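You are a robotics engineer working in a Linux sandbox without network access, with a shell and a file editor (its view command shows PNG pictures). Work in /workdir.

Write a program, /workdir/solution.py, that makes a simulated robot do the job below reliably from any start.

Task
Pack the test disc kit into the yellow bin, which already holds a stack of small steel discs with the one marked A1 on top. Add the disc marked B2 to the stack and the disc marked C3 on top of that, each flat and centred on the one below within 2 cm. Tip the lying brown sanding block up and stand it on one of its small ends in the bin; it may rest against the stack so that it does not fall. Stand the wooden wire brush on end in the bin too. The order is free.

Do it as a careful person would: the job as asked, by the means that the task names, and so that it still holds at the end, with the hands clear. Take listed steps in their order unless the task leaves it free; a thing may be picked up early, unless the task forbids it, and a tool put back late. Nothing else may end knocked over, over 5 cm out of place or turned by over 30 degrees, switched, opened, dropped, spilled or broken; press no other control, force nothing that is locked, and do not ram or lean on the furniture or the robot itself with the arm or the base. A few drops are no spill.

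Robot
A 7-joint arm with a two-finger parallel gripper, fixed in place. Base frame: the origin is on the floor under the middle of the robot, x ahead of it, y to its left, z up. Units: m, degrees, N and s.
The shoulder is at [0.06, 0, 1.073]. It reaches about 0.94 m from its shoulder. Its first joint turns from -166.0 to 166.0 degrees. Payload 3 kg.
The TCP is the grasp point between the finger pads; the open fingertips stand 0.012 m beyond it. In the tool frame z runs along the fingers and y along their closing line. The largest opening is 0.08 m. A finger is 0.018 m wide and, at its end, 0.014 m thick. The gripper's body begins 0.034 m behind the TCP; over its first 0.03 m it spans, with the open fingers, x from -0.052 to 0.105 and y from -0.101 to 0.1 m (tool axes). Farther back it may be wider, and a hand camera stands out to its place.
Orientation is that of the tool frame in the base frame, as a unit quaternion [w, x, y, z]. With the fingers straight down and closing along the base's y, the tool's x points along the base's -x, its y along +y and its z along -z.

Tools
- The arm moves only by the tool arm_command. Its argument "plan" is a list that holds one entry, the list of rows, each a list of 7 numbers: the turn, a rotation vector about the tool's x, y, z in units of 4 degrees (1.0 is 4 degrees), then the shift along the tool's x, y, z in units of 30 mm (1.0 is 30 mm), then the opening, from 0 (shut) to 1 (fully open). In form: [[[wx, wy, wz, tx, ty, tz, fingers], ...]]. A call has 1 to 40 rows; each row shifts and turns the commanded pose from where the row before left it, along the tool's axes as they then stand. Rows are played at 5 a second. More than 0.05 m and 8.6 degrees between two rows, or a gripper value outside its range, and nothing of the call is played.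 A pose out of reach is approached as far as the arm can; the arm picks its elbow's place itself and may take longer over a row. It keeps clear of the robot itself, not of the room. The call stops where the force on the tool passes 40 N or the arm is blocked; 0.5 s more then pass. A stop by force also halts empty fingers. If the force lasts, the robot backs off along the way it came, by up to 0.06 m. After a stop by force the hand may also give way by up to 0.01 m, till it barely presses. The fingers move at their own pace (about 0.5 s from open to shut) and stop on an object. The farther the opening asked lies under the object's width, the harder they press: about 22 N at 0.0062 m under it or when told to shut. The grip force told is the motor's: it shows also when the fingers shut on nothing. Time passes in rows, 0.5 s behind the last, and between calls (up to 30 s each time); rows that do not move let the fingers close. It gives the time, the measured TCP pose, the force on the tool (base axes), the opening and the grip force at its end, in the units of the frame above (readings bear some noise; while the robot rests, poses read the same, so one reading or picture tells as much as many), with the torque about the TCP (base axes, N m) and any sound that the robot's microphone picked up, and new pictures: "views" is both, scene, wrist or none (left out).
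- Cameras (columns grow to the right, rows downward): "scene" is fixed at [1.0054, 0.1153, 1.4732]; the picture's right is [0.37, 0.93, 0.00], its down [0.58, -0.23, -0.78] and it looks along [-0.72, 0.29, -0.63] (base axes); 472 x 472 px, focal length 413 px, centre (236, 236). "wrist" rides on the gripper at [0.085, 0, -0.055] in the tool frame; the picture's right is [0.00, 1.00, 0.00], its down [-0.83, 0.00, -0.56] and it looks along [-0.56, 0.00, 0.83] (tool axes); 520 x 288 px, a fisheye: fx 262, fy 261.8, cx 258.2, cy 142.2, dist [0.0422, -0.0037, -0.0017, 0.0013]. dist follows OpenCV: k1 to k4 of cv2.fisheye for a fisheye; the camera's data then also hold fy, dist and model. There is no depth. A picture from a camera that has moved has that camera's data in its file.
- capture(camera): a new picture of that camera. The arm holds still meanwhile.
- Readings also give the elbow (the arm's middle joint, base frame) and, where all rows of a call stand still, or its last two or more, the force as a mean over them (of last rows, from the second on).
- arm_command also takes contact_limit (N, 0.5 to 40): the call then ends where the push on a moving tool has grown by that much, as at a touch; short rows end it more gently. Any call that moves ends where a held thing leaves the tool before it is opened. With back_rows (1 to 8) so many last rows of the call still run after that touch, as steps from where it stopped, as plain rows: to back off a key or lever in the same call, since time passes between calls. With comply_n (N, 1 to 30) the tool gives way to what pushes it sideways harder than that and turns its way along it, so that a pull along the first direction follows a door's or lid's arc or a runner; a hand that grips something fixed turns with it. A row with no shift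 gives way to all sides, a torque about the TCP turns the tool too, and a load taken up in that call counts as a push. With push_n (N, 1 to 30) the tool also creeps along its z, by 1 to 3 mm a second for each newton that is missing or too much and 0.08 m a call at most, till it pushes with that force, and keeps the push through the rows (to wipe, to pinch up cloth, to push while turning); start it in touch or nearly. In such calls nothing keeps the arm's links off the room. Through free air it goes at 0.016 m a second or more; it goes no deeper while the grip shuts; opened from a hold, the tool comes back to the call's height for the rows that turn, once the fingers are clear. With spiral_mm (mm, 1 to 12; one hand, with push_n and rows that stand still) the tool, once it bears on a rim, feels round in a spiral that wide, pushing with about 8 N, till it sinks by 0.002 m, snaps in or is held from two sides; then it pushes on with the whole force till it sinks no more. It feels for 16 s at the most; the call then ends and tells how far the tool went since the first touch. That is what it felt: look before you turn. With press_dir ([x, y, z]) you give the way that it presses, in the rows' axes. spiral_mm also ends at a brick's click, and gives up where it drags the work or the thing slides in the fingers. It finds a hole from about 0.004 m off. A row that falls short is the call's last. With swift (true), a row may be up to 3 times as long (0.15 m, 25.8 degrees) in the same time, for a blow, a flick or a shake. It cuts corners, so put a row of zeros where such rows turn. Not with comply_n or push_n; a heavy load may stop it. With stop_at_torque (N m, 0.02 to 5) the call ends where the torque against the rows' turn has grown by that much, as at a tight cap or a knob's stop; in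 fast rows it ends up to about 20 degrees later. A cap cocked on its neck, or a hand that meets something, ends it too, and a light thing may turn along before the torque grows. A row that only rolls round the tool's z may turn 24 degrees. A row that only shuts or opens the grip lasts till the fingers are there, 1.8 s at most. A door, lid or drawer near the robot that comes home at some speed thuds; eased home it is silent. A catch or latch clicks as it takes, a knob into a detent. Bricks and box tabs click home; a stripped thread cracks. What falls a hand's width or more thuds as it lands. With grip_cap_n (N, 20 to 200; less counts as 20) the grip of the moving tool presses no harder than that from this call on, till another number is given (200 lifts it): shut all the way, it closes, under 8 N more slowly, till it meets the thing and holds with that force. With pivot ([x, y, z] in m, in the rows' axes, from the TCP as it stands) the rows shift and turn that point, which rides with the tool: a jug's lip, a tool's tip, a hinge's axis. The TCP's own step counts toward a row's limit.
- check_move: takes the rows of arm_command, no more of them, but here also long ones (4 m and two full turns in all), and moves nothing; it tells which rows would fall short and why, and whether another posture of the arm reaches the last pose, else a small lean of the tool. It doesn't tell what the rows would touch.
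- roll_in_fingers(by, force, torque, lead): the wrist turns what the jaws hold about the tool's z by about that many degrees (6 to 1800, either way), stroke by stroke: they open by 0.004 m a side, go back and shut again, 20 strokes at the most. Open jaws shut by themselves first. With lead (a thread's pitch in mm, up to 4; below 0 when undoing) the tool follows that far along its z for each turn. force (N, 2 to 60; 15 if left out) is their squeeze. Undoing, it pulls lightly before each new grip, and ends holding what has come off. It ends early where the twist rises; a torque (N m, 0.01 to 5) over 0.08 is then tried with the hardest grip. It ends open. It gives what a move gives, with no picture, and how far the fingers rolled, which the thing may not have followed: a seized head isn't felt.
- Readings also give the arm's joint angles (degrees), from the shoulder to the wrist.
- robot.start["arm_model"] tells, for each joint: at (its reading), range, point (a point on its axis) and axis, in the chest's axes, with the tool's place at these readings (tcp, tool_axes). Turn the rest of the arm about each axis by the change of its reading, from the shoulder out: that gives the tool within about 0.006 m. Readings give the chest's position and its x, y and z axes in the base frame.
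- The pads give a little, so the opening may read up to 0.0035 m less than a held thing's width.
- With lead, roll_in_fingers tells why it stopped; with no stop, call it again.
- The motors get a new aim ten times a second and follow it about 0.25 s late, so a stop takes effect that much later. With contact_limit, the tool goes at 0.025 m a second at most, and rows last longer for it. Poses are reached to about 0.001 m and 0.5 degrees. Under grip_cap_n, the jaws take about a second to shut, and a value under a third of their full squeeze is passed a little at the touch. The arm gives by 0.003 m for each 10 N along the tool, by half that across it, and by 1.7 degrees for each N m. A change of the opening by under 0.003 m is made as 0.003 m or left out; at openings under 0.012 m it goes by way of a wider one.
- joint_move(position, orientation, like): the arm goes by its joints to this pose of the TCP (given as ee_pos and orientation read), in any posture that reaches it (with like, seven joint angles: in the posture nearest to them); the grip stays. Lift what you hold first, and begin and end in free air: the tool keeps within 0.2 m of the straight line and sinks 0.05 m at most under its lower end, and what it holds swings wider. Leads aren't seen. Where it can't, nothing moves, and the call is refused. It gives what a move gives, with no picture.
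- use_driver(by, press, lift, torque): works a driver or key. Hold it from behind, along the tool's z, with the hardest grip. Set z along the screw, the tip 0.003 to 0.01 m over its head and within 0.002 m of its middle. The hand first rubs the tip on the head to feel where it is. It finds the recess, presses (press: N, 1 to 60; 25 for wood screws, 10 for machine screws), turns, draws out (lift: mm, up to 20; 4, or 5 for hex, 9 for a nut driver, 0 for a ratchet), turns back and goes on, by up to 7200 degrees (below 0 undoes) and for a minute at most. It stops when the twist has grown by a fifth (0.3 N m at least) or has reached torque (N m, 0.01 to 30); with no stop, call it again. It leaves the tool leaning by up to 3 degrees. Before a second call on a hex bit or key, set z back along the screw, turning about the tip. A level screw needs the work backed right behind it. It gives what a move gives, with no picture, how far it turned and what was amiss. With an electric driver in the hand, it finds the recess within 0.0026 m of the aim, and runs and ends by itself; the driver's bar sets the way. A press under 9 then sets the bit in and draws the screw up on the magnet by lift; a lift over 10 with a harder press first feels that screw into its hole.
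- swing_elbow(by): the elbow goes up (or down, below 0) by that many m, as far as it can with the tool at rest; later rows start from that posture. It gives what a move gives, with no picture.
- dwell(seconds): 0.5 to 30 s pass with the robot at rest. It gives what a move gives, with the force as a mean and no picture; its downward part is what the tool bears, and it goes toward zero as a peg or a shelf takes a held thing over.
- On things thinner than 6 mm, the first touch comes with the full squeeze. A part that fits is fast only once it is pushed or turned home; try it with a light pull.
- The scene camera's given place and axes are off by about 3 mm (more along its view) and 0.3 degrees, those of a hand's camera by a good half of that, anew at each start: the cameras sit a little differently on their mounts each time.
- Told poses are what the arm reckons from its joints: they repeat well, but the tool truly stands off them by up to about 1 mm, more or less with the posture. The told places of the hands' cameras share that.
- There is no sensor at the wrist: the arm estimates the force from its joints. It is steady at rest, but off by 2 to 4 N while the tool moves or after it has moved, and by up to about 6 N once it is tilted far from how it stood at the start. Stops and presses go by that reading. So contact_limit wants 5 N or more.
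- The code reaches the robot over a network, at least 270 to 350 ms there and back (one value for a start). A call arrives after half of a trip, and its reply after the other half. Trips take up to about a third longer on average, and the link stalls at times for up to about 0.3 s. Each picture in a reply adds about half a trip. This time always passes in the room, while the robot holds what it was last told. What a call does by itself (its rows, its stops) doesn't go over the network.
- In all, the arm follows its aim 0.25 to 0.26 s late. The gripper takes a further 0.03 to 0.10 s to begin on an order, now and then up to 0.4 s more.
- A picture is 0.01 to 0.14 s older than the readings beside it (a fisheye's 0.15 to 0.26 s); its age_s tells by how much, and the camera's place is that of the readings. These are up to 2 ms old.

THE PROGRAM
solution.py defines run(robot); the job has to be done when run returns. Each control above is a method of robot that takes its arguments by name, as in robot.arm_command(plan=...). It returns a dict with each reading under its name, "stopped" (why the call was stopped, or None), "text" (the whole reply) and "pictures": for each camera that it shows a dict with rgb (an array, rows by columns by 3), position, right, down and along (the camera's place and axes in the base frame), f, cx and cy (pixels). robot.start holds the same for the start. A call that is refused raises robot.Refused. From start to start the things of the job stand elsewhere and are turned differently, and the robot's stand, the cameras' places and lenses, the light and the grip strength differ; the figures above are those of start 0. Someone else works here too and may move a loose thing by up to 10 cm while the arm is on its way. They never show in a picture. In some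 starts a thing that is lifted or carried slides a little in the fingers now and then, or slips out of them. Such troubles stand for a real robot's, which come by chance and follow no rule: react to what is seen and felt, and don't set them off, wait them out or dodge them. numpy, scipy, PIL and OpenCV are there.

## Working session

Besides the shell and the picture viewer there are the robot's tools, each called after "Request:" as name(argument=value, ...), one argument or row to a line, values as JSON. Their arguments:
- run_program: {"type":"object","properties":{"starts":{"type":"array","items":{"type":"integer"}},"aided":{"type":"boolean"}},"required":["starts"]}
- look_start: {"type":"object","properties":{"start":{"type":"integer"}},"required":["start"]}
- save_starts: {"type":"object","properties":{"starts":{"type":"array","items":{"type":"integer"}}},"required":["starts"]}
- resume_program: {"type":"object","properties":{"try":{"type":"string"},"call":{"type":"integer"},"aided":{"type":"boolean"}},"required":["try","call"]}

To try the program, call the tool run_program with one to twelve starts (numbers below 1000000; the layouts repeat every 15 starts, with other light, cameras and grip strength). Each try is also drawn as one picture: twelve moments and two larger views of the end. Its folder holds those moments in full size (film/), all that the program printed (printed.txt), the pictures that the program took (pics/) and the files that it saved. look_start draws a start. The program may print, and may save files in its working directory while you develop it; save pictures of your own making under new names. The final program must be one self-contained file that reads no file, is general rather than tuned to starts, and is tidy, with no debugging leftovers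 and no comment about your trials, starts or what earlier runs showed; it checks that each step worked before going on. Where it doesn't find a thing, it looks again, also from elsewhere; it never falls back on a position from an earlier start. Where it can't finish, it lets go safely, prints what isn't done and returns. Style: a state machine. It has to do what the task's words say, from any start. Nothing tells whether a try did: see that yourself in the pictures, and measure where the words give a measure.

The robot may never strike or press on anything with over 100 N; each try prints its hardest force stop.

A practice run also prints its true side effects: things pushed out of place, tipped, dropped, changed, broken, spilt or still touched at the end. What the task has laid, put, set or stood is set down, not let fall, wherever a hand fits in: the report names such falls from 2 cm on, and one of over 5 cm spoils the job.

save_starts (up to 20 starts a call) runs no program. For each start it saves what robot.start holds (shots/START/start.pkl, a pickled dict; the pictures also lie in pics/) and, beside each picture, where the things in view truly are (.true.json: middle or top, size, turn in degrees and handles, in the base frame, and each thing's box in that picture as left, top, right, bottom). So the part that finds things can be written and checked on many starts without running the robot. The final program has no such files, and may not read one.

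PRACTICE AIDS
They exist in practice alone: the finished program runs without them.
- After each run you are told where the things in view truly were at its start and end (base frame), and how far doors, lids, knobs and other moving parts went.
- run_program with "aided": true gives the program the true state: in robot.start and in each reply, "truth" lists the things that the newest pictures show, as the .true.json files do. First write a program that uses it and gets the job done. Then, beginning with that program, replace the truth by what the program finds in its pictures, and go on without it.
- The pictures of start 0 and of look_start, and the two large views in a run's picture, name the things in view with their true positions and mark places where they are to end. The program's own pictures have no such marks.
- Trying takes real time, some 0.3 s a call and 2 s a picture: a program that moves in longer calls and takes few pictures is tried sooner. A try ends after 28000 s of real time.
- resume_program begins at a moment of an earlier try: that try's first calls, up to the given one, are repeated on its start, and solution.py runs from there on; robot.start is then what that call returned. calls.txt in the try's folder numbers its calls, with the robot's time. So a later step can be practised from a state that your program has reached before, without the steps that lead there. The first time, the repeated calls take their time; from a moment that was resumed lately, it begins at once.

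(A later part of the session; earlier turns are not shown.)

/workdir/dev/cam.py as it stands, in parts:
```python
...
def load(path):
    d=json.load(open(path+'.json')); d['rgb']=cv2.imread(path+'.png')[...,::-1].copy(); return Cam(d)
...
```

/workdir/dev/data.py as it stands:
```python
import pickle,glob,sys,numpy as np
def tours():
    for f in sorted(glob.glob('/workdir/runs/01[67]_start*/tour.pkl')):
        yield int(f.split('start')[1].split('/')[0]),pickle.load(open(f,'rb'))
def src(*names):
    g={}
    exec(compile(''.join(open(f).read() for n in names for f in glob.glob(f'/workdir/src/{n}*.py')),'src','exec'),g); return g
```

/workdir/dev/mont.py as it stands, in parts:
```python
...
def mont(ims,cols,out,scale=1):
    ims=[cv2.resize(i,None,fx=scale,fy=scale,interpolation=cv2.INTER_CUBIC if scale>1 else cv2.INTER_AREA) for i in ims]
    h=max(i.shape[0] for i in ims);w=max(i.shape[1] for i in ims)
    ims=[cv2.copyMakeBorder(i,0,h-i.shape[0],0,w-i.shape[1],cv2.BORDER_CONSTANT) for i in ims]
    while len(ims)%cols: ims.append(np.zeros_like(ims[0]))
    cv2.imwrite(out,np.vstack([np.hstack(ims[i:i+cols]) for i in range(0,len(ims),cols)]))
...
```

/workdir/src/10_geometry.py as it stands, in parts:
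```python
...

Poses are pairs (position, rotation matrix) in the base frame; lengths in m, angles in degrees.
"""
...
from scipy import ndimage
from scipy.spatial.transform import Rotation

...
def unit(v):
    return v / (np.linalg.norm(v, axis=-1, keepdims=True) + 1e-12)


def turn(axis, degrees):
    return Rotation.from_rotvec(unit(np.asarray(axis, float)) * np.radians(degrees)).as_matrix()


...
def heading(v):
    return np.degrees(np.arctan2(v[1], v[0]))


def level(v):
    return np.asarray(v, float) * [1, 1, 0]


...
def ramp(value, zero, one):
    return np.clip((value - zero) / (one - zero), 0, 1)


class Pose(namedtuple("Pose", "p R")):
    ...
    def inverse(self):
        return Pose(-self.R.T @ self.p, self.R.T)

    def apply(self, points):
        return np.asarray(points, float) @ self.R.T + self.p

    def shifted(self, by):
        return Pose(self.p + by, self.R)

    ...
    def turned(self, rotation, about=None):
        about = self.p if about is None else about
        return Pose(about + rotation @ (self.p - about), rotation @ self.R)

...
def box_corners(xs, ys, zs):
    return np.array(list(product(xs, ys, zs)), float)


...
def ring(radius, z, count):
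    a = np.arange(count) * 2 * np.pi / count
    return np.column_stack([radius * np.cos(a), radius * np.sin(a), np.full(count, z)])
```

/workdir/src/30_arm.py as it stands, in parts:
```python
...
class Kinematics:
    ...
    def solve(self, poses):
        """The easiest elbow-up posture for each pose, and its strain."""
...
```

```bash
cd /workdir && cat > src/15_shapes.py <<'EOF'

# ---------------------------------------------------------------------------- shapes

TABLE = 0.80
DISC_RADIUS, DISC_HEIGHT = 0.034, 0.02
BLOCK_SIZE = np.array([0.11, 0.062, 0.03])
BIN_FLOOR, BIN_RIM, BIN_SIDE, BIN_BACK = 0.004, 0.125, 0.0705, 0.1145

# A shape is made of convex parts, given by their corners.  The layer is the one of a picture in
# which it stands out; dull parts do not show in that layer but hide what is behind them.
Shape = namedtuple("Shape", "name layer parts dull", defaults=[()])


def bar(*sections):
    """A part along x with bevelled edges, from its cross sections (x, half width, bottom, top)."""
    return np.array([(x, side * (half - inset), z) for x, half, low, high in sections for side in (-1, 1)
                     for inset, z in ((0.003, low), (0, low + 0.003), (0, high - 0.003), (0.003, high))])


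DISC = Shape("disc", "bright", [np.vstack([ring(DISC_RADIUS, z, 40) for z in (-0.01, 0.01)])])
BLOCK = Shape("sanding block", "wood", [bar((-0.055, 0.031, -0.015, 0.015), (0.055, 0.031, -0.015, 0.015))])

# The brush has x toward its head and z out of its back.
BRUSH = Shape("wire brush", "wood", [
    bar((-0.134, 0.004, 0.007, 0.018), (-0.130, 0.009, 0.005, 0.02), (-0.120, 0.0112, 0.005, 0.02),
        (-0.060, 0.0100, 0.005, 0.02), (0.0, 0.0095, 0.005, 0.02)),
    bar((-0.012, 0.0095, 0.005, 0.02), (0.012, 0.0145, 0.005, 0.02), (0.116, 0.0145, 0.005, 0.02),
        (0.127, 0.0105, 0.005, 0.02), (0.132, 0.004, 0.007, 0.018))],
    [box_corners((0.012, 0.125), (-0.011, 0.011), (-0.02, 0.004))])

# The bin has its origin on the table and y toward the high back wall, where the stack is.
BIN = Shape("bin", "yellow", [
    box_corners((-0.0735, 0.0735), (-0.115, 0.1175), (0, 0.065)),
    box_corners((-0.0735, 0.0735), (BIN_BACK, 0.1175), (0, BIN_RIM)),
    box_corners((-0.0735, -BIN_SIDE), (-0.115, 0.1175), (0, BIN_RIM)),
    box_corners((BIN_SIDE, 0.0735), (-0.115, 0.1175), (0, BIN_RIM))])


def finger_parts(width):
    return [np.vstack([box_corners((-0.0105, 0.0105), (s * width / 2, s * (width / 2 + thick)), [z])
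                       for z, thick in ((0.012, 0.014), (-0.025, 0.027), (-0.036, 0.027))]) for s in (-1, 1)]

EOF
cat > src/20_vision.py <<'EOF'

# ---------------------------------------------------------------------------- seeing


class View:
    """One picture: its camera and the layers that are searched.  What is hidden reads as nan."""

    def __init__(self, picture, hidden=()):
        self.eye = np.array(picture["position"], float)
        self.axes = Rotation.from_matrix([picture[k] for k in ("right", "down", "along")]).as_matrix()
        self.focal = np.array([picture["f"], picture.get("fy", picture["f"])])
        self.centre = np.array([picture["cx"], picture["cy"]]) - 0.5
        self.dist = picture["dist"] if picture.get("model") == "fisheye" else None

        rgb = cv2.GaussianBlur(np.asarray(picture["rgb"], np.float32), (0, 0), 0.7)
        peak = rgb.max(2)
        grey = rgb[(np.ptp(rgb, axis=2) < 0.3 * peak) & (peak > 70) & (peak < 250)]
        rgb /= np.median(grey, axis=0) if len(grey) else 150
        red, green, blue = rgb.transpose(2, 0, 1)
        warmth = (red - blue) / (red + blue + 0.12)
        hue = (red - green) / np.maximum(red - blue, 0.01)
        self.layers = {
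            "bright": np.log(blue + 0.15),
            "tint": np.ptp(rgb, axis=2) / (rgb.max(2) + 0.1),
            "yellow": ramp(warmth, 0.1, 0.45) * ramp(hue, 0.42, 0.32) * ramp(hue, 0.0, 0.1),
            "wood": ramp(warmth, 0.04, 0.22) * ramp(hue, 0.29, 0.39) * ramp(hue, 0.8, 0.65) * ramp(red, 0.2, 0.4)}
        mask = np.zeros(peak.shape, np.uint8)
        for part in hidden:
            cv2.fillConvexPoly(mask, cv2.convexHull(self.pixels(part).round().astype(np.int32)), 1)
        for layer in self.layers.values():
            layer[cv2.dilate(mask, np.ones((7, 7))) > 0] = np.nan

    def pixels(self, points):
        seen = (points - self.eye) @ self.axes.T
        aside = np.hypot(seen[..., 0], seen[..., 1]) + 1e-9
        angle = np.minimum(np.arctan2(aside, seen[..., 2]), 1.5)
        radius = np.tan(angle) if self.dist is None else angle * np.polyval([*self.dist[::-1], 1], angle ** 2)
        return seen[..., :2] * (radius / aside)[..., None] * self.focal + self.centre

    def at_pixels(self, layer, pixels):
        return ndimage.map_coordinates(self.layers[layer], [pixels[..., 1], pixels[..., 0]], order=1, cval=np.nan)

    def at(self, layer, points):
        return self.at_pixels(layer, self.pixels(points))


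def mean_of_seen(values, unseen=0.0):
    count = np.isfinite(values).sum(0)
    return np.where(count > 0, np.nansum(values, axis=0) / np.maximum(count, 1), unseen)


def level_grid(centre, half, spacing):
    steps = np.arange(-round(half / spacing), round(half / spacing) + 1) * spacing
    return centre + steps[:, None, None] * X + steps[None, :, None] * Y


def silhouette(shape, eye):
    """Points on the shape's outline as seen from eye, and outward directions there (shape's frame)."""
    if shape is DISC:
        outward = ring(1, 0, 60)
        return DISC_RADIUS * outward + DISC_HEIGHT / 2 * Z, outward
    ahead = unit(np.vstack(shape.parts).mean(0) - eye)
    side = unit(np.cross(ahead, np.eye(3)[np.abs(ahead).argmin()]))
    across = np.column_stack([side, np.cross(ahead, side)])

    def flat(points):
        return (points - eye) @ across / np.maximum((points - eye) @ ahead, 0.01)[:, None]

    hulls = [ConvexHull(flat(part)) for part in [*shape.parts, *shape.dull]]
    found = []
    for part, hull in zip(shape.parts, hulls):
        corners = part[hull.vertices]
        sides = np.roll(corners, -1, axis=0) - corners
        lengths = np.linalg.norm(sides, axis=1)
        ends = np.cumsum(lengths)
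        along = np.arange(0.001, ends[-1], 0.003)
        k = np.searchsorted(ends, along)
        points = corners[k] + sides[k] * (1 - (ends[k] - along) / lengths[k])[:, None]
        outward = unit(np.cross(sides[k], points - eye))
        keep = np.linalg.norm(np.cross(unit(sides[k]), unit(points - eye)), axis=1) > 0.2
        for other in hulls:
            probe = flat(points + 0.0005 * outward)
            keep &= (probe @ other.equations[:, :2].T + other.equations[:, 2]).max(1) > 0
        found.append((points[keep], outward[keep]))
    return tuple(np.vstack(column) for column in zip(*found))


def edge_offsets(shape, pose, view, reach):
    """For the outline's points in view: where they are, their normals in the picture, how many
    pixels farther out the picture's edge lies, and how clear that edge is (0 to 1)."""
    eye = pose.inverse().apply(view.eye)
    points, outward = silhouette(shape, eye)
    pixels = view.pixels(pose.apply(points))
    along = np.cross(Z, outward) if shape is DISC else np.cross(points - eye, outward)
    normals = unit(view.pixels(pose.apply(points + 0.001 * unit(along))) - pixels)[:, ::-1] * [1, -1]
    normals *= np.sign(np.sum(normals * (view.pixels(pose.apply(points + 0.001 * outward)) - pixels), 1))[:, None]
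    steps = np.arange(-reach - 2, reach + 2.1, 0.25)
    profile = view.at_pixels(shape.layer, pixels[:, None] + steps[:, None] * normals[:, None])
    seen = np.isfinite(profile[:, np.abs(steps) < 3]).all(1)
    fall = np.nan_to_num(-ndimage.gaussian_filter1d(profile, 2.5, axis=1, order=1) * 4)
    if shape is DISC:
        flank_shows = np.sum(outward * unit(eye - points), axis=1) > 0.05
        fall = np.where(flank_shows[:, None], fall, np.abs(fall)) * 4
    best = (fall * np.exp(-0.5 * (steps / reach) ** 2)).argmax(1)
    clarity = ramp(fall[np.arange(len(best)), best], 0.04, 0.16)
    return pose.apply(points)[seen], normals[seen], steps[best][seen], clarity[seen]


def agreement(shape, pose, view):
    """The share of the outline in view that lies on an edge; nan where little of it is in view."""
    points, _, offsets, clarity = edge_offsets(shape, pose, view, 3)
    if len(points) < 20:
        return np.nan
    slack = 1.5 + 0.002 * view.focal[0] / np.linalg.norm(points - view.eye, axis=1)
    return np.mean(clarity * (np.abs(offsets) < slack))


def fit(shape, pose, views, play, axes=np.eye(3), reaches=(8, 5, 3, 3, 2, 2)):
    """Moves the shape till its outline lies on the edges in the views.  play tells how far it may
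    be off along (m) and about (degrees) each of the axes."""
    play = np.array(play, float) * np.repeat([1, np.pi / 180], 3)
    total = np.zeros(6)
    for reach in reaches:
        slopes, offsets, weights = [], [], []
        for view in views:
            points, normals, offset, clarity = edge_offsets(shape, pose, view, reach)
            moves = [*axes.T] + [np.cross(axis, points - pose.p) for axis in axes.T]
            shifts = [(view.pixels(points + 1e-4 * move) - view.pixels(points)) / 1e-4 for move in moves]
            slopes.append(np.column_stack([np.sum(shift * normals, axis=1) for shift in shifts]) * play)
            offsets.append(offset)
            weights.append(clarity)
        slopes, offsets, weights = map(np.concatenate, (slopes, offsets, weights))
        step = np.zeros(6)
        for spread in np.geomspace(reach, 1, 5):
            weighted = slopes.T * 0.1 * weights / (1 + ((offsets - slopes @ step) / spread) ** 2)
            step = np.linalg.solve(weighted @ slopes + np.eye(6), weighted @ offsets - total)
        total += step
        shift, spin = (step * play).reshape(2, 3) @ axes.T
        pose = pose.turned(Rotation.from_rotvec(spin).as_matrix()).shifted(shift)
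    return pose


ON_A_LEVEL = (0.03, 0.03, 0, 0, 0, 20)


def peaks(score, count, apart):
    tops = np.argwhere(score == ndimage.maximum_filter(score, apart))
    return [tuple(k) for k in tops[np.argsort(-score[tuple(tops.T)])[:count]]]


def find_discs(views, centre, half, top, count):
    """The likeliest places of a disc with its top face at that height: [(score, pose)]."""
    spacing = 0.0025
    grid, scores = level_grid(level(centre) + top * Z, half, spacing), []
    inner = np.linalg.norm(level_grid(np.zeros(3), 0.024, spacing), axis=2) < 0.024
    inner = (inner / inner.sum()).astype(np.float32)
    for view in views:
        bright = view.at("bright", grid)
        slope = np.nan_to_num(np.stack(np.gradient(bright), axis=2))
        steep = np.linalg.norm(slope, axis=2)
        slope *= (ramp(steep, 0.01, 0.06) / (steep + 1e-9))[..., None]
        score = np.zeros(bright.shape, np.float32)
        for dx, dy, _ in ring(1, 0, 32):
            edge = np.abs(slope @ [dx, dy]) - np.abs(slope @ [-dy, dx])
            score += np.roll(edge, np.round(-DISC_RADIUS / spacing * np.array([dx, dy])).astype(int), (0, 1)) / 32
        unlike = 0.5 * ramp(steep, 0.03, 0.1) + ramp(np.nan_to_num(view.at("tint", grid)), 0.25, 0.6)
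        scores.append(np.where(np.isnan(bright), np.nan, score - cv2.filter2D(unlike, -1, inner)))
    score = mean_of_seen(np.array(scores), -1)
    return [(score[k], Pose(grid[k] - DISC_HEIGHT / 2 * Z, np.eye(3))) for k in peaks(score, count, 21)]


def find_shape(shape, rest, views, centre, half):
    """The likeliest pose of a shape whose height and tilt are those of rest: (score, pose)."""
    spacing = 0.003
    parts = [part @ rest.R.T for part in shape.parts]
    radius = max(np.linalg.norm(level(part), axis=1).max() for part in parts) + 0.025
    middle = round(radius / spacing)
    grid = level_grid(level(centre) + (rest.p[2] + np.vstack(parts)[:, 2].max() - 0.004) * Z, half + radius, spacing)
    layer = mean_of_seen(np.array([view.at(shape.layer, grid) for view in views]), 0.2).astype(np.float32)
    best = (-np.inf, None)
    for yaw in range(0, 360, 5):
        inside = np.zeros((2 * middle + 1,) * 2, np.uint8)
        for part in parts:
            corners = ((part @ turn(Z, yaw).T)[:, 1::-1] / spacing + middle) * 8
            cv2.fillConvexPoly(inside, cv2.convexHull(corners.round().astype(np.int32)), 1, shift=3)
        gap = cv2.distanceTransform(1 - inside, cv2.DIST_L2, 3)
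        around = (gap > 0) & (gap < 6)
        kernel = (inside / inside.sum() - around / around.sum()).astype(np.float32)
        score = cv2.matchTemplate(layer, kernel, cv2.TM_CCORR)
        i, j = np.unravel_index(score.argmax(), score.shape)
        if score[i, j] > best[0]:
            best = score[i, j], Pose(level(grid[i + middle, j + middle]) + rest.p[2] * Z, turn(Z, yaw) @ rest.R)
    return best

EOF
sed -i 's/^from scipy.spatial.transform import Rotation/from scipy.spatial import ConvexHull\nfrom scipy.spatial.transform import Rotation/' src/10_geometry.py
cat > /tmp/ev1.py <<'EOF'
import sys,time; sys.path.insert(0,'dev')
from data import *; from mont import mont
globals().update(src('10','15','20'))
np.set_printoptions(precision=1,suppress=True)
def mk(v):
    P=Pose(*v['pose']); return View(v['pic'],[P.apply(p) for p in finger_parts(v['width'])])
SH={'sanding block':(BLOCK,.815,180),'wire brush':(BRUSH,.82,360),'parts bin':(BIN,.8,180),'steel test disc':(DISC,.81,1)}
def err(p,o,sym):
    return np.r_[(p.p-o['centre'])[:2]*1000,(heading(p.R[:,0])-o['yaw']+sym/2)%sym-sym/2]
for s,t in tours():
    sc=View(t['start']['pictures']['scene']); line=f'{s} '
    t0=time.time()
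    ds=find_discs([sc],np.array([.35,.4,0]),.65,.82,4)
    T=[o for o in t['start']['truth'] if o['name']=='steel test disc' and o['centre'][2]<.82]
    line+=' '.join(f"{a:.2f}{'*' if min(np.linalg.norm(p.p-o['centre']) for o in T)<.015 else ' '}" for a,p in ds)
    for o in t['start']['truth']:
        if o['name'] in SH and o['name']!='steel test disc':
            sh,z,sym=SH[o['name']]
            a,p=find_shape(sh,Pose(z*Z,np.eye(3)),[sc],np.array([.35,.4,0]),.55)
            line+=f" | {sh.name[:5]} {a:.2f} {err(p,o,sym).round()}"
    print(line,round(time.time()-t0,1))
EOF
python3 /tmp/ev1.py
```

```text
15 0.77* 0.68* 0.58  0.39  | sandi 0.70 [0. 8. 5.] | bin 0.47 [ 12.  74. -69.] | wire  0.75 [-1.  7.  2.] 1.0
16 0.69  0.65* 0.45  0.36  | sandi 0.78 [-14.  16.  -0.] | bin 0.75 [-47.  32.  -0.] | wire  0.71 [-17.  11.   2.] 1.1
17 0.82* 0.77* 0.35  0.33  | sandi 0.81 [ 0. -1. -6.] | bin 0.52 [ -9. -22. -85.] | wire  0.78 [-2.  6. -1.] 1.3
18 0.76* 0.60  0.57* 0.38  | sandi 0.79 [-4.  1.  3.] | bin 0.54 [ 80. -37.  85.] | wire  0.85 [-4. -1.  2.] 1.2
19 0.77* 0.60  0.43* 0.38  | sandi 0.74 [ 4.  3. -0.] | bin 0.65 [ 54.   2. -85.] | wire  0.86 [2. 2. 2.] 1.0
20 0.76* 0.68* 0.41  0.34  | sandi 0.83 [ 3.  2. -0.] | bin 0.58 [ 12. -31. -81.] | wire  0.77 [-1.  0. -0.] 1.2
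21 0.63* 0.53* 0.45  0.40  | sandi 0.66 [ 1.  3. -0.] | bin 0.58 [123.  69.  -2.] | wire  0.61 [ 3. 10. -2.] 1.2
22 0.59  0.58* 0.57* 0.32  | sandi 0.78 [ 9.  1. -6.] | bin 0.53 [ 66.  40. -77.] | wire  0.74 [ 1.  2. -1.] 0.9
23 0.83* 0.82* 0.32  0.31  | sandi 0.81 [ 6. -8. -3.] | bin 0.50 [ 17. -37.  85.] | wire  0.85 [  3. -11.   2.] 1.1
24 0.79* 0.63  0.62* 0.42  | sandi 0.83 [ 5.  0. -4.] | bin 0.72 [ -2. -55.  90.] | wire  0.64 [ 0.  3. -1.] 1.0
25 0.70* 0.63  0.57  0.47* | sandi 0.82 [-6.  9.  1.] | bin 0.68 [-10.  11.  -0.] | wire  0.77 [-4.  4. -0.] 1.1
26 0.79* 0.76* 0.63  0.40  | sandi 0.91 [ 0.  4. -0.] | bin 0.65 [ 50. -47.  90.] | wire  0.84 [-1.  3. -0.] 1.0
27 0.69* 0.60* 0.44  0.38  | sandi 0.73 [ 4. -2.  1.] | bin 0.57 [32. 11. 88.] | wire  0.82 [ 0. -1.  2.] 1.0
28 0.81* 0.78* 0.69  0.40  | sandi 0.92 [ 3. -2. -0.] | bin 0.53 [ 68. -44. -69.] | wire  0.78 [ 0. -3. -3.] 1.1
29 0.77* 0.71* 0.44  0.32  | sandi 0.81 [ 6. -1.  3.] | bin 0.60 [112.   6.   1.] | wire  0.89 [ 2. -2. -0.] 1.0
```

```bash
cd /workdir && cat > /tmp/ev2.py <<'EOF'
import sys,time; sys.path.insert(0,'dev')
from data import *; from mont import mont
globals().update(src('10','15','20'))
np.set_printoptions(precision=1,suppress=True,linewidth=200)
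def mk(v):
    P=Pose(*v['pose']); return View(v['pic'],[P.apply(p) for p in finger_parts(v['width'])])
SH={'sanding block':(BLOCK,.815,180),'wire brush':(BRUSH,.82,360),'parts bin':(BIN,.8,180),'steel test disc':(DISC,.81,1)}
def err(p,o,sym):
    R=turn(Z,o['yaw'])
    return np.r_[((p.p-o['centre'])@R)[:2]*1000,(heading(p.R[:,0])-o['yaw']+sym/2)%sym-sym/2]
res={}
for s,t in tours():
    for n in sorted({v['n'] for v in t['views']}):
        vs=[v for v in t['views'] if v['n']==n]; V=[mk(v) for v in vs]; sh,z,sym=SH[vs[0]['name']]
        o=min([o for o in vs[-1]['truth'] if o['name']==vs[0]['name']],key=lambda o:np.linalg.norm(o['centre']-vs[0]['target']))
        t0=time.time()
        c=vs[0]['target']+[.02,-.01,0]
        a,p=find_discs(V,c,.12,.82,1)[0] if sh is DISC else find_shape(sh,Pose(z*Z,np.eye(3)),V,c,.1)
        p1=fit(sh,p,V,ON_A_LEVEL)
        p2=fit(sh,p1,V,(.03,.03,.02,0,0,20))
        single=np.array([err(fit(sh,p1,[v],ON_A_LEVEL),o,sym) for v in V])
        res.setdefault(sh.name,[]).append(f"{s} {a:.2f} {err(p,o,sym)} {err(p1,o,sym)} dz {1000*(p2.p[2]-z):.1f} single {np.abs(single).max(0)} agree {np.array([agreement(sh,p1,v) for v in V])*10} {time.time()-t0:.1f}s moved {np.linalg.norm(o['centre']-vs[0]['target']):.3f}")
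for k,l in res.items(): print(k); print('\n'.join(l))
EOF
python3 /tmp/ev2.py
```

```text
disc
15 0.72 [6.9 3.8 0. ] [ 5.7  1.8 -0. ] dz 1.8 single [6.5 3.1 0. ] agree [10.  10.   9.9 10. ] 0.2s moved 0.000
15 0.71 [ 2.2 -1.2  0. ] [ 1.2 -3.  -0.1] dz 0.1 single [3.1 3.8 0.1] agree [10.  10.  10.   9.9] 0.2s moved 0.000
16 0.67 [2.6 2.4 0. ] [ 1.6  0.5 -0.1] dz 0.9 single [2.2 1.1 0.1] agree [10.   9.1 10.  10. ] 0.2s moved 0.000
16 0.67 [-0.5  2.5  0. ] [ 0.7  1.7 -0. ] dz -0.5 single [1.6 2.1 0.1] agree [10. 10. 10. 10.] 0.2s moved 0.000
17 0.61 [0.5 2.5 0. ] [ 0.1  0.8 -0.1] dz -1.1 single [1.1 1.3 0.1] agree [ 9.8  9.9 10.  10. ] 0.1s moved 0.000
17 0.66 [1.2 2.2 0. ] [ 0.7  0.2 -0.1] dz -1.3 single [1.  0.8 0.1] agree [10. 10. 10. 10.] 0.1s moved 0.000
18 0.62 [-1.4  3.2  0. ] [ 0.2  2.2 -0.1] dz 0.6 single [0.7 2.6 0.1] agree [10.   9.9 10.  10. ] 0.1s moved 0.000
18 0.65 [0.3 2.5 0. ] [ 2.   1.4 -0.1] dz 0.9 single [3.1 2.3 0.1] agree [10. 10. 10. 10.] 0.1s moved 0.000
19 0.63 [2.7 2.3 0. ] [ 2.3  1.6 -0.1] dz 1.0 single [3.3 2.3 0.1] agree [ 9.8  9.5 10.  10. ] 0.1s moved 0.000
19 0.53 [2.5 0.3 0. ] [ 0.3  0.5 -0.1] dz 0.6 single [2.3 0.9 0.1] agree [10.   7.  10.   9.9] 0.2s moved 0.000
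20 0.59 [-0.4 -3.5  0. ] [ 1.4 -2.  -0.1] dz 0.6 single [2.8 2.7 0.2] agree [10.   9.4 10.  10. ] 0.2s moved 0.000
20 0.70 [0. 0. 0.] [ 1.7 -0.  -0.1] dz 0.7 single [2.6 0.6 0.1] agree [10.   9.8 10.  10. ] 0.2s moved 0.000
21 0.66 [ 1.5 -2.   0. ] [ 1.  -1.  -0.1] dz -1.4 single [1.6 2.  0.1] agree [10.  10.  10.   9.5] 0.1s moved 0.000
21 0.65 [-0.8 -2.4  0. ] [-0.9 -2.3 -0.1] dz -0.8 single [2.1 3.5 0.2] agree [10.   9.8 10.  10. ] 0.2s moved 0.000
22 0.56 [0.4 2.5 0. ] [0.3 2.5 0.1] dz 0.2 single [3.2 3.1 0. ] agree [ 9.3  9.3 10.   9.9] 0.1s moved 0.000
22 0.66 [2.1 1.3 0. ] [ 0.7  1.4 -0.1] dz -0.4 single [1.7 2.3 0.1] agree [10. 10. 10. 10.] 0.2s moved 0.000
23 0.64 [ 2.5 -0.3  0. ] [ 1.2  1.  -0. ] dz -0.9 single [1.9 1.8 0.1] agree [10.   9.  10.   9.3] 0.2s moved 0.000
23 0.74 [0. 0. 0.] [-0.8  0.2 -0. ] dz -0.8 single [1.1 1.2 0. ] agree [ 9.8 10.  10.  10. ] 0.2s moved 0.000
24 0.61 [-0.  0.  0.] [-0.1  0.1 -0.1] dz -2.5 single [2.1 0.6 0.2] agree [10.   9.6 10.  10. ] 0.3s moved 0.000
24 0.69 [0.2 5.  0. ] [-0.1  2.7 -0.1] dz 0.1 single [2.3 3.4 0.2] agree [10.   9.8 10.   9.9] 0.2s moved 0.000
25 0.62 [0.9 2.3 0. ] [ 0.4 -0.1 -0.1] dz 0.6 single [1.9 0.6 0.1] agree [10.   8.7  9.8 10. ] 0.1s moved 0.000
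25 0.69 [0. 0. 0.] [ 0.1 -0.3 -0.1] dz 0.8 single [1.1 1.3 0.1] agree [10. 10. 10. 10.] 0.2s moved 0.000
26 0.65 [0. 0. 0.] [-1.3  0.3 -0.1] dz 1.2 single [2.9 1.7 0.1] agree [10.   9.3 10.  10. ] 0.2s moved 0.000
26 0.67 [3.3 1.2 0. ] [ 2.   0.5 -0.1] dz 1.6 single [2.7 1.7 0.1] agree [10.   9.9 10.  10. ] 0.2s moved 0.000
27 0.67 [1.9 1.6 0. ] [ 1.4 -0.7 -0.1] dz -0.4 single [2.4 1.2 0.1] agree [9.9 9.7 9.9 9.8] 0.2s moved 0.000
27 0.67 [0. 0. 0.] [-1.6  0.4 -0.1] dz -0.5 single [1.8 1.1 0.1] agree [10.   9.1  9.5  9.9] 0.2s moved 0.000
28 0.61 [0. 0. 0.] [-0.1 -1.3 -0. ] dz -0.1 single [1.5 3.3 0.1] agree [10.   9.  10.   9.8] 0.2s moved 0.000
28 0.70 [ 2.1 -1.3  0. ] [ 2.5 -1.7 -0.1] dz -0.4 single [3.  3.3 0.1] agree [10. 10. 10. 10.] 0.2s moved 0.000
29 0.60 [-1.7 -3.1  0. ] [-1.6 -1.  -0.1] dz -1.3 single [2.3 2.4 0.2] agree [10.   9.8  9.9  9.9] 0.2s moved 0.000
29 0.65 [0. 0. 0.] [ 0.7 -0.6 -0.1] dz -1.1 single [1.3 1.3 0.1] agree [10.  10.   9.8  9.7] 0.2s moved 0.000
sanding block
15 0.87 [ 1. -2.  0.] [ 0.2 -3.  -0.1] dz -1.6 single [4.3 4.1 0.3] agree [ 8.2 10.  10.  10. ] 0.2s moved 0.000
16 0.87 [ 0.9  1.1 -0. ] [-1.8  0.4  0.1] dz -3.1 single [2.6 1.5 0.3] agree [10. 10. 10. 10.] 0.3s moved 0.000
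17 0.88 [-1.2 -0.7 -1. ] [-0.2 -0.1 -0.7] dz -2.3 single [0.8 1.3 1. ] agree [10.  10.   9.9 10. ] 0.2s moved 0.000
18 0.88 [-0.9 -1.1 -2. ] [ 1.2 -1.  -0.3] dz -0.7 single [1.6 2.2 0.3] agree [10. 10. 10. 10.] 0.2s moved 0.000
19 0.88 [-0.8  2.1 -0. ] [0.5 1.6 0.4] dz -1.2 single [2.  1.9 0.5] agree [10.   9.9 10.  10. ] 0.3s moved 0.000
20 0.87 [-1.2 -1.9 -0. ] [ 0.  -1.5 -0.1] dz -2.8 single [1.2 2.  0.4] agree [10. 10. 10. 10.] 0.2s moved 0.000
21 0.89 [-0.6 -1.3 -0. ] [-1.9 -0.9  0.2] dz -1.9 single [2.9 1.5 0.6] agree [ 9.9 10.  10.  10. ] 0.2s moved 0.000
22 0.87 [-1.4  0.3 -1. ] [-1.8 -0.2 -0.5] dz 0.8 single [2.5 2.1 2. ] agree [ 9.2  9.9 10.  10. ] 0.3s moved 0.000
23 0.87 [0.7 1.2 2. ] [-0.7  1.8  0. ] dz -2.3 single [2.  2.7 0.4] agree [ 9.9 10.  10.  10. ] 0.3s moved 0.000
24 0.90 [2. 1. 1.] [1.1 0.8 0.2] dz -1.4 single [2.2 1.8 0.4] agree [ 9.9 10.  10.  10. ] 0.2s moved 0.000
25 0.88 [-0.3  1.4  1. ] [0.5 0.1 0.1] dz -1.4 single [0.9 0.5 0.3] agree [10. 10. 10. 10.] 0.2s moved 0.000
26 0.90 [-0.2 -1.4 -0. ] [-1.4 -1.3  0.5] dz 0.1 single [2.3 2.3 0.9] agree [ 9.9 10.  10.  10. ] 0.2s moved 0.000
27 0.89 [ 1.2 -0.7  1. ] [ 0.8 -1.3  0.1] dz -1.6 single [1.6 1.9 0.3] agree [10. 10. 10. 10.] 0.3s moved 0.000
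28 0.86 [ 1.1 -0.9 -0. ] [-1.8  0.7  0.3] dz -4.0 single [2.2 1.6 0.5] agree [9.8 9.8 9.6 9.9] 0.2s moved 0.000
29 0.87 [ 1.4  0.3 -2. ] [-0.3  0.1 -0.1] dz -1.5 single [1.2 0.5 0.3] agree [ 9.9  9.9  9.9 10. ] 0.3s moved 0.000
bin
15 0.78 [6.9 4.1 1. ] [ 5.2 23.5 -0.7] dz 3.4 single [ 5.5 23.8  0.8] agree [7.8 7.8] 0.4s moved 0.000
16 0.79 [ 1.2  1.9 -0. ] [ 1.4 -3.1  0.2] dz 1.9 single [1.5 3.3 0.2] agree [9.5 8.8] 0.5s moved 0.000
17 0.80 [-0.3  2.2 -0. ] [-0.1  4.1 -0.5] dz 0.9 single [ 0.2 17.6  0.6] agree [6.3 5.8] 0.4s moved 0.000
18 0.79 [ 1.1  2.  -0. ] [ 0.4 -3.8  0.1] dz 4.5 single [0.6 4.4 0.2] agree [9.  8.6] 0.4s moved 0.000
19 0.81 [ 0.7  2.1 -0. ] [ 1.2 -0.2 -0.1] dz -0.0 single [1.4 0.2 0.2] agree [9.1 8.6] 0.4s moved 0.000
20 0.78 [ 1.8  5.1 -1. ] [0.6 6.4 0.6] dz -2.0 single [0.9 7.2 0.7] agree [5.8 5.7] 0.4s moved 0.000
21 0.76 [ 1.3  0.6 -2. ] [ 1.6 -1.4 -0.2] dz -3.2 single [2.2 1.7 0.2] agree [9.1 9.2] 0.4s moved 0.000
22 0.76 [-1.7  3.8 -2. ] [-0.3 -0.7  0.1] dz 0.2 single [0.4 1.1 0.3] agree [9.1 9.2] 0.4s moved 0.000
23 0.79 [ 0.4  2.2 -0. ] [-0.   3.1  0.1] dz 1.8 single [0.  3.6 0.1] agree [5.9 5.8] 0.4s moved 0.000
24 0.79 [-2.4 -3.3 -0. ] [-1.9 -4.8 -0.4] dz -4.7 single [2.5 4.9 0.7] agree [8.9 9.1] 0.4s moved 0.000
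25 0.80 [-1.4  4.2 -0. ] [-0.7 -1.2 -0.1] dz 1.2 single [1.7 1.3 0.3] agree [9.3 8.9] 0.4s moved 0.000
26 0.79 [-1.2 -0.8 -0. ] [-1.7 -2.  -0.1] dz -1.6 single [2.7 2.5 0.8] agree [9.4 8.8] 0.4s moved 0.000
27 0.77 [ 1.4  0.1 -2. ] [ 1.  -2.6 -0.3] dz 0.2 single [1.1 2.8 0.4] agree [9.2 9.7] 0.3s moved 0.000
28 0.78 [0.4 4.5 1. ] [ 0.8 15.8  0.1] dz -2.1 single [ 1.1 15.9  0.2] agree [6.5 7. ] 0.4s moved 0.000
29 0.77 [1.1 0.9 1. ] [-0.  -0.9 -0.2] dz -3.4 single [0.4 1.9 0.3] agree [9.1 9.2] 0.5s moved 0.000
wire brush
15 0.77 [ 2.9 -3.4  2. ] [ 1.  -3.6  0. ] dz -2.5 single [3.2 5.1 0.8] agree [10. 10. 10. 10.] 0.4s moved 0.000
16 0.76 [-2.2 -0.4  2. ] [-1.2 -0.6 -0.4] dz -2.1 single [5.3 0.9 0.6] agree [10. 10. 10. 10.] 0.4s moved 0.000
17 0.78 [-2.8  0.  -1. ] [-1.4 -0.4 -0.1] dz -3.6 single [2.6 2.7 1. ] agree [10. 10. 10. 10.] 0.4s moved 0.000
18 0.77 [-2.1  0.8  2. ] [-2.1  0.8 -0. ] dz -1.1 single [3.4 1.  0.6] agree [10.   9.8  9.7 10. ] 0.4s moved 0.000
19 0.77 [-2.1  0.8  2. ] [-2.4  0.4 -0.1] dz -0.7 single [3.7 0.6 0.8] agree [10. 10. 10. 10.] 0.4s moved 0.000
20 0.85 [-2.1  0.7 -0. ] [ 0.1  1.4 -0.1] dz -1.3 single [0.8 1.7 0.9] agree [10. 10. 10. 10.] 0.4s moved 0.000
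21 0.75 [-1.4  0.  -2. ] [-2.1  0.4 -0.3] dz -3.4 single [3.3 2.1 1.2] agree [10.   9.7 10.  10. ] 0.4s moved 0.000
22 0.78 [-2.2  0.6 -1. ] [-0.1  1.2  0.2] dz -3.5 single [2.1 2.2 0.7] agree [10.   9.9 10.  10. ] 0.5s moved 0.000
23 0.81 [-4.4  0.5  2. ] [-2.8  0.   0.6] dz -3.1 single [3.9 2.6 1.4] agree [10. 10. 10. 10.] 0.5s moved 0.000
24 0.79 [-2.7 -3.5 -1. ] [-1.2 -2.2  0.3] dz -3.8 single [2.3 4.1 1. ] agree [10.   9.7 10.  10. ] 0.4s moved 0.000
25 0.84 [-0.5 -1.3 -0. ] [-2.7 -0.4 -0.5] dz -1.7 single [3.3 1.2 1. ] agree [10. 10. 10. 10.] 0.5s moved 0.000
26 0.82 [-2.4 -3.3 -0. ] [-1.8 -2.8 -0.4] dz -2.2 single [3.1 3.6 1.3] agree [10. 10. 10. 10.] 0.4s moved 0.000
27 0.76 [-4.3 -1.2  2. ] [-2.5 -1.6  0.1] dz -3.6 single [3.6 3.1 0.7] agree [10. 10. 10. 10.] 0.5s moved 0.000
28 0.76 [-2.1  0.8  2. ] [-2.1  1.8 -0.1] dz -3.6 single [3.6 2.  0.8] agree [ 9.7 10.  10.  10. ] 0.4s moved 0.000
29 0.78 [-2.1  0.7 -0. ] [0.4 0.5 0.2] dz -4.7 single [0.8 2.5 0.8] agree [10.  10.  10.   9.9] 0.4s moved 0.000
```

```bash
cd /workdir && cat > /tmp/ev3.py <<'EOF'
import sys,time; sys.path.insert(0,'dev')
from data import *; from mont import mont
globals().update(src('10','15','20'))
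def mk(v):
    P=Pose(*v['pose']); return View(v['pic'],[P.apply(p) for p in finger_parts(v['width'])])
ims=[]
for s,t in tours():
    for n in sorted({v['n'] for v in t['views']}):
        vs=[v for v in t['views'] if v['n']==n]
        if vs[0]['name'] not in('steel test disc','parts bin'): continue
        V=[mk(v) for v in vs]
        os_=[o for o in vs[-1]['truth'] if o['name']=='steel test disc']
        o=min(os_,key=lambda o:np.linalg.norm(o['centre']-vs[0]['target']))
        ps=[]
        for v in V:
            p=fit(DISC,Pose(np.array(o['centre']),turn(Z,o['yaw'])),[v],(.03,.03,.005,0,0,0))
            g=p.apply(level_grid(.01*Z,.036,.0005))
            a=v.at('bright',g); ps.append(a-np.nanmedian(a))
        ims.append(np.clip(170+np.nanmean(ps,0).T[::-1]*250,0,255).astype(np.uint8))
mont(ims,9,'/tmp/marks.png',1.2)
EOF
python3 /tmp/ev3.py
```

```text
(no output)
```

View /tmp/marks.png

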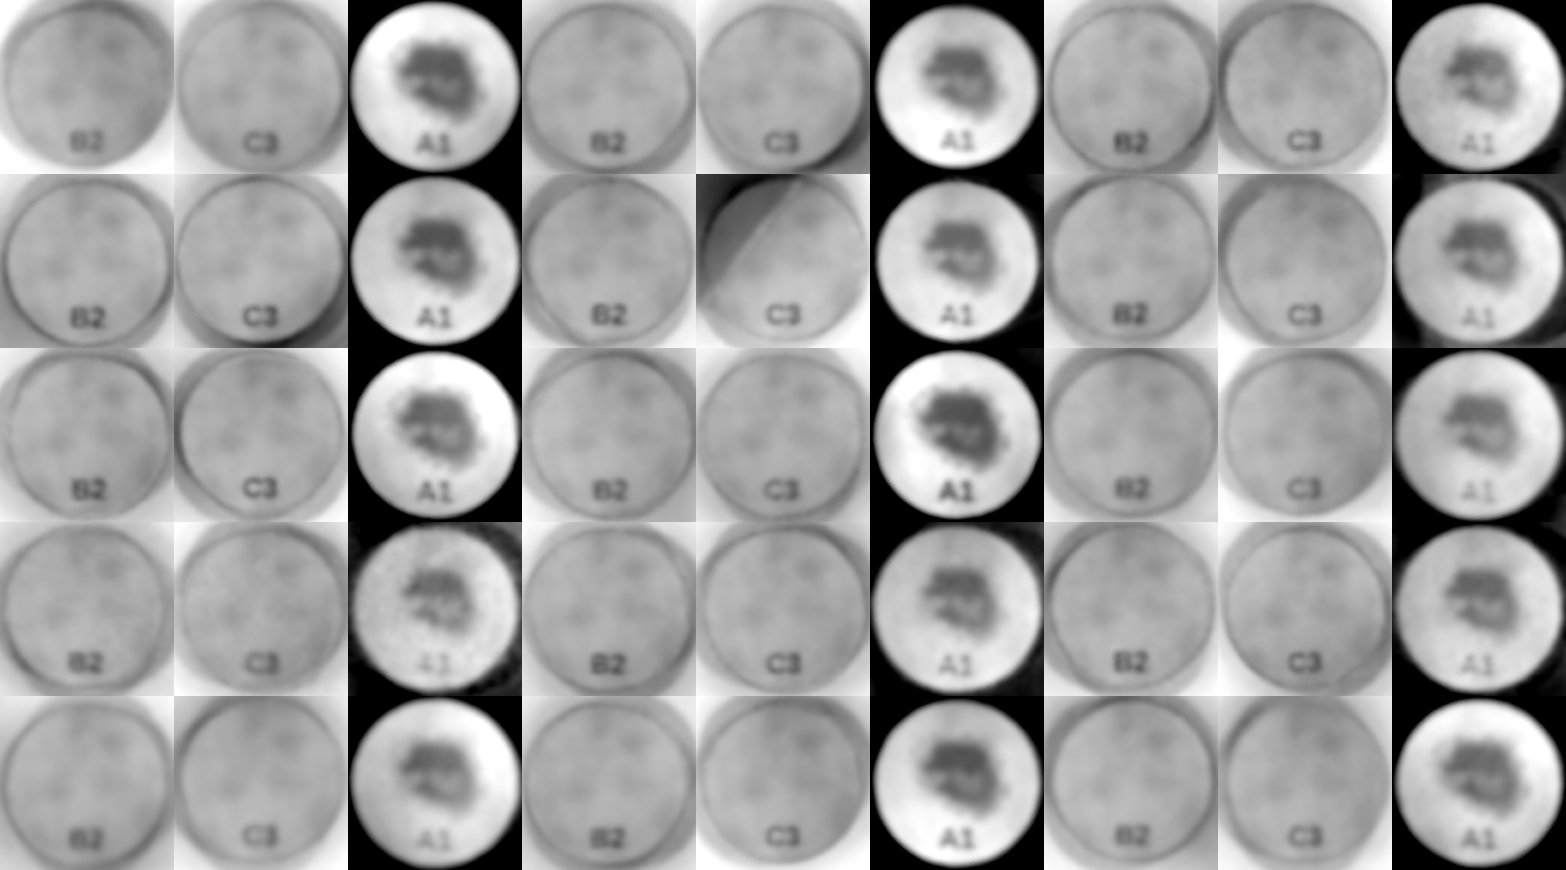

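```bash
cd /workdir && cat > /tmp/ev4.py <<'EOF'
import sys,time,json,pickle; sys.path.insert(0,'dev')
from data import *; from mont import mont; from cam import load
globals().update(src('10','15','20'))
T=dict(tours())[16]['start']['truth']
D=[o for o in T if o['name']=='steel test disc']
ims=[];P={}
for n in (11,13,14,15,18,19,20,21):
    try: c=load(f'runs/002_start1/pics/{n:03d}_wrist')
    except Exception as e: print(n,e); continue
    v=View(c.d); v.layers['raw']=np.log(c.rgb.astype(np.float32).mean(2)+10)
    o=min(D,key=lambda o:np.linalg.norm(v.pixels(np.array(o['centre']))-v.centre))
    p=fit(DISC,Pose(np.array(o['centre']),turn(Z,o['yaw'])),[v],(.03,.03,.005,0,0,0))
    print(n,np.linalg.norm(v.eye-p.p),agreement(DISC,p,v))
    g=p.apply(level_grid(.01*Z-.0235*Y,.0112,.0007))
    a=ndimage.map_coordinates(v.layers['raw'],v.pixels(g).transpose(2,0,1)[::-1],order=3).T[::-1]
    a=np.percentile(a,70)-a; a/=np.percentile(a[8:-8,5:-5],98); P[n]=a
    ims.append(np.clip(230-a*220,0,255).astype(np.uint8))
mont(ims,4,'/tmp/marks.png',8)
for n in P:
    print(n)
    if n in (13,15,21,11,14):
        for r in P[n][8:-8,4:-4]: print(''.join('.+#'[int(x>.33)+int(x>.62)] for x in r))
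EOF
python3 /tmp/ev4.py
```

```text
11 0.21524774520261733 0.98632586
13 0.15603997288537258 0.9591776
14 0.21525547349421664 0.9795097
15 0.15575292231533325 0.97173715
18 0.45044139459558163 0.9798523
19 0.40935275641643976 0.98333335
20 0.3567810804185091 0.54295903
21 0.26589272540204706 1.0
11
.........................
.........................
....+#+++++......####+...
....########+...######+..
...+##+..++##...+++++##..
...+##....+##.......+##..
....##+..+##+.......###..
...+########+.....++##+..
...+##++++###....+###+...
...+#+....+##+...+#++....
...+##.....##+..+##+.....
....##+...+##+.+###++....
....########+..+######+..
....++++##++....+++++++..
.........................
.........................
.........................
13
.........................
.........................
..++##+#++.....+####+....
..###+++###...+##++##....
..##.....##+..+#...+#+...
..##.....##........+#+...
..##+...+#+.......+##+...
..########+......+##+....
..##+++++##+....+##+.....
..##.....+##...+##+......
..##.....+##..+##+.......
..##+...++##..###++......
..#########...#######+...
..++++++++....++++#+++...
.........................
.........................
.........................
14
.........................
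..................+++....
.....++####+....+####+...
....+###++###..+######+..
....###....##+.+#+..###..
...+##......+...+...##+..
...+#+............+###+..
...##+...........+###+...
...+#+............+###+..
...+#+.............+###..
...+##+....+#+.+#+..###+.
....+###+####+.+######+..
.....+######+..+######+..
.......++++......++++....
.........................
.........................
.........................
15
.........................
.........................
.....++#+......++#++.....
...+#######...+######....
..+##....+#+..##+.+##+...
..##......++..+....##+...
..##..............+##....
.+##............+###+....
.+#+............+###+....
.+##...............##+...
..##+.....++..++...###...
..+##+...+##.+##+.+##+...
...+#######+..#######+...
....++##++.....+####+....
.........................
.........................
.........................
18
19
20
21
.........................
.........................
.....++........++++......
....+##+......+###+......
....+##+.....++####......
...+###++.....+####+.....
...+#+++++.....+##+......
...++..+++......##+......
...++..##+......##+......
..+#######+.....###+.....
..########+.....###+.....
.++#+++++#++...+###+.....
++++....++#+...#####+....
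+++......+++..+#####+....
.+.............++++......
.........................
.........................
```

View /tmp/marks.png

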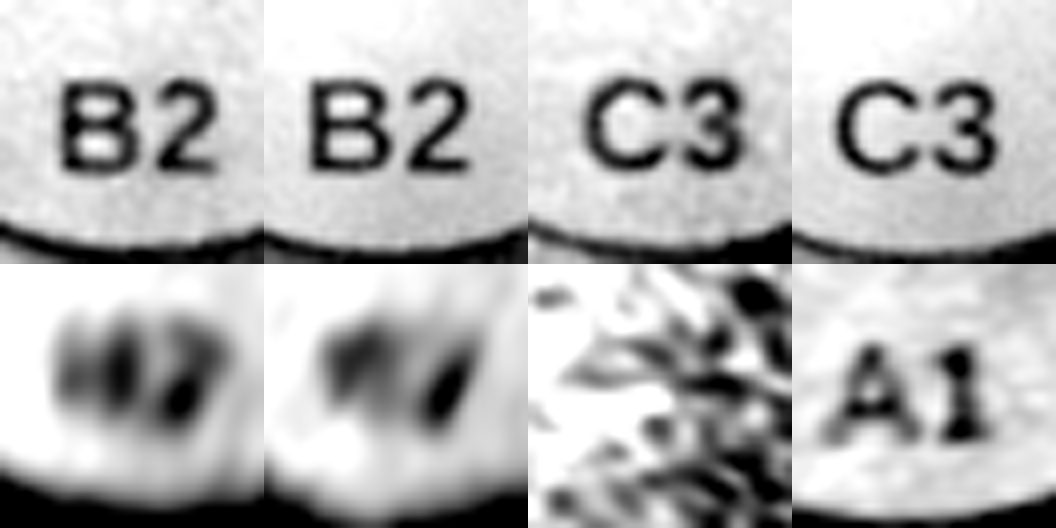

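```bash
cd /workdir && cat > src/22_marks.py <<'EOF'

# The marks as printed near a disc's rim, one character for each 0.7 mm.
MARK_NAMES = ("A1", "B2", "C3")
MARK_PRINT = """
    .....++........+##+...  .++++++++.....+####+..  .....+##+.......+##+..
    ....+##+......+###+...  .###+++###...+##++##+.  ...+#######...+######.
    ....####.....+#+##+...  .##.....##+..+#...+##.  ..##+....+#+..##+.+##+
    ...+#++#+.......##+...  .##.....##........+#+.  ..##......++..+....##.
    ...##..##.......##+...  .##+...+#+.......+##+.  .+#+..............+##.
    ..+#+..+#+......##+...  .########+......+##+..  .+#+............+###+.
    ..##....##......##+...  .##+++++##+....+##+...  .+#+............+###+.
    .+########+.....##+...  .##.....+##...+##+....  .+##...............##+
    .##++++++##.....##+...  .##.....+##..+##+.....  ..##+.....++..++...###
    +#+......+#+..++###++.  .##+...++##..###+++++.  ..+##+...+##.+##+.+##+
    ##+......+##..#######.  .#########...########.  ...+#######+..#######.
    ++........++..+++++++.  .++++++++....++++++++.  ....++##++.....+###+..
"""


def read_mark(disc, views):
    """The mark on top of the disc, or None where it cannot be told."""
    ink = np.array([[[".+#".index(c) for c in word] for word in line.split()]
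                    for line in MARK_PRINT.strip().splitlines()], np.float32).swapaxes(0, 1)
    patch = level_grid(DISC_HEIGHT / 2 * Z - 0.0235 * Y, 0.0112, 0.0007).swapaxes(0, 1)[::-1][6:-6]
    likeness = []
    for view in views:
        pose = fit(DISC, disc, [view], (0.003, 0.003, 0.001, 0, 0, 0), reaches=(3, 2, 2))
        blur = 1.1 * np.linalg.norm(view.eye - pose.p) / view.focal[0] / 0.0007
        crops = [view.at("bright", pose.p + patch @ turn(Z, yaw).T) for yaw in range(0, 360, 4)]
        crops = [crop for crop in crops if np.isfinite(crop).all() and crop.std() > 0.01]
        if crops:
            prints = [-cv2.GaussianBlur(np.pad(mark, 2), (0, 0), blur) for mark in ink]
            likeness.append([max(cv2.matchTemplate(crop, printed, cv2.TM_CCOEFF_NORMED).max() for crop in crops)
                             for printed in prints])
    legible = [scores for scores in likeness if max(scores) > 0.75]
    if not legible:
        return None
    scores = np.mean(legible, axis=0)
    return MARK_NAMES[scores.argmax()] if np.diff(np.sort(scores))[-1] > 0.04 else None

EOF
cat > /tmp/ev5.py <<'EOF'
import sys,time; sys.path.insert(0,'dev')
from data import *; from mont import mont
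txt=''.join(open(f).read() for n in('10','15','20','22') for f in glob.glob(f'src/{n}*')).replace("    legible = [","    global L; L=likeness\n    legible = [")
exec(txt)
np.set_printoptions(precision=2,suppress=True,linewidth=200)
def mk(v):
    P=Pose(*v['pose']); return View(v['pic'],[P.apply(p) for p in finger_parts(v['width'])])
for s,t in tours():
    line=f'{s}'
    for n in sorted({v['n'] for v in t['views']}):
        vs=[v for v in t['views'] if v['n']==n]
        if vs[0]['name'] not in('steel test disc','parts bin'): continue
        V=[mk(v) for v in vs]
        o=min([o for o in vs[-1]['truth'] if o['name']=='steel test disc'],key=lambda o:np.linalg.norm(o['centre']-vs[0]['target']))
        p=fit(DISC,Pose(np.array(o['centre']),np.eye(3)),V,ON_A_LEVEL)
        r=read_mark(p,V); line+=f' {r} {np.mean(L,0)} {np.max(L,1).min():.2f}'
    print(line)
EOF
time python3 /tmp/ev5.py
```

```text
15 B2 [0.81 0.85 0.68] 0.80 C3 [0.64 0.61 0.85] 0.80 A1 [0.91 0.76 0.67] 0.90
16 B2 [0.84 0.91 0.69] 0.88 C3 [0.67 0.65 0.88] 0.84 A1 [0.91 0.78 0.62] 0.89
17 B2 [0.79 0.86 0.66] 0.72 C3 [0.63 0.65 0.88] 0.84 None [0.81 0.79 0.61] 0.79
18 B2 [0.79 0.85 0.71] 0.74 C3 [0.58 0.57 0.88] 0.84 A1 [0.94 0.83 0.66] 0.94
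19 B2 [0.81 0.9  0.71] 0.81 C3 [0.64 0.68 0.91] 0.89 A1 [0.92 0.78 0.62] 0.91
20 B2 [0.82 0.9  0.67] 0.81 C3 [0.64 0.64 0.9 ] 0.86 A1 [0.88 0.82 0.52] 0.81
21 B2 [0.78 0.83 0.7 ] 0.71 C3 [0.62 0.65 0.86] 0.83 A1 [0.91 0.82 0.58] 0.88
22 B2 [0.82 0.89 0.7 ] 0.82 C3 [0.66 0.67 0.87] 0.82 A1 [0.95 0.82 0.66] 0.94
23 B2 [0.8  0.85 0.68] 0.70 C3 [0.61 0.59 0.86] 0.82 A1 [0.92 0.84 0.51] 0.91
24 B2 [0.81 0.87 0.65] 0.82 C3 [0.63 0.61 0.85] 0.78 A1 [0.88 0.8  0.6 ] 0.87
25 B2 [0.81 0.89 0.71] 0.81 C3 [0.62 0.64 0.89] 0.86 A1 [0.92 0.81 0.63] 0.92
26 B2 [0.82 0.91 0.69] 0.85 C3 [0.63 0.65 0.88] 0.85 A1 [0.92 0.76 0.66] 0.91
27 None [0.85 0.88 0.67] 0.84 C3 [0.67 0.67 0.85] 0.81 A1 [0.82 0.78 0.49] 0.73
28 B2 [0.83 0.9  0.67] 0.86 C3 [0.63 0.62 0.86] 0.83 A1 [0.94 0.82 0.64] 0.93
29 B2 [0.8  0.86 0.63] 0.80 C3 [0.68 0.67 0.88] 0.84 A1 [0.94 0.84 0.55] 0.92
real	0m25.079s
user	0m24.925s
sys	0m0.162s
```

```bash
cd /workdir && python3 - <<'EOF'
import re
s=open('src/22_marks.py').read()
lines=s.split('\n'); out=[]
for l in lines:
    if re.match(r'    [.+#]{22}  ',l): l='    '+'  '.join(l.split()[1:])
    out.append(l)
s='\n'.join(out).replace('("A1", "B2", "C3")','("B2", "C3")').replace("np.diff(np.sort(scores))[-1] > 0.04","np.ptp(scores) > 0.1")
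open('src/22_marks.py','w').write(s)
EOF
cat > /tmp/ev6.py <<'EOF'
import sys,time; sys.path.insert(0,'dev')
from data import *; from mont import mont
globals().update(src('10','15','20'))
def mk(v):
    P=Pose(*v['pose']); return View(v['pic'],[P.apply(p) for p in finger_parts(v['width'])])
def plain(v):
    b=np.nan_to_num(v.layers['bright']); g=np.hypot(*np.gradient(cv2.GaussianBlur(b,(0,0),1.0)))
    busy=(g>0.018)|(b<np.log(0.6))|~(v.layers['tint']<0.22)
    busy=cv2.morphologyEx(busy.astype(np.uint8),cv2.MORPH_CLOSE,np.ones((7,7)))
    return busy
ims=[]
T=dict(tours())
for s,k in ((15,1),(17,5),(18,9),(19,4),(22,1),(22,9),(25,15),(26,8),(26,9),(26,15),(23,14),(27,3)):
    v=T[s]['views'][k]; V=mk(v); im=v['pic']['rgb'][...,::-1].copy(); m=plain(V)>0
    im[m]=(im[m]*.6+np.array([0,0,255])*.4); im[np.isnan(V.layers['tint'])]//=3
    ims.append(im)
mont(ims,3,'/tmp/m.png',1)
EOF
python3 /tmp/ev6.py
```

```text
(no output)
```

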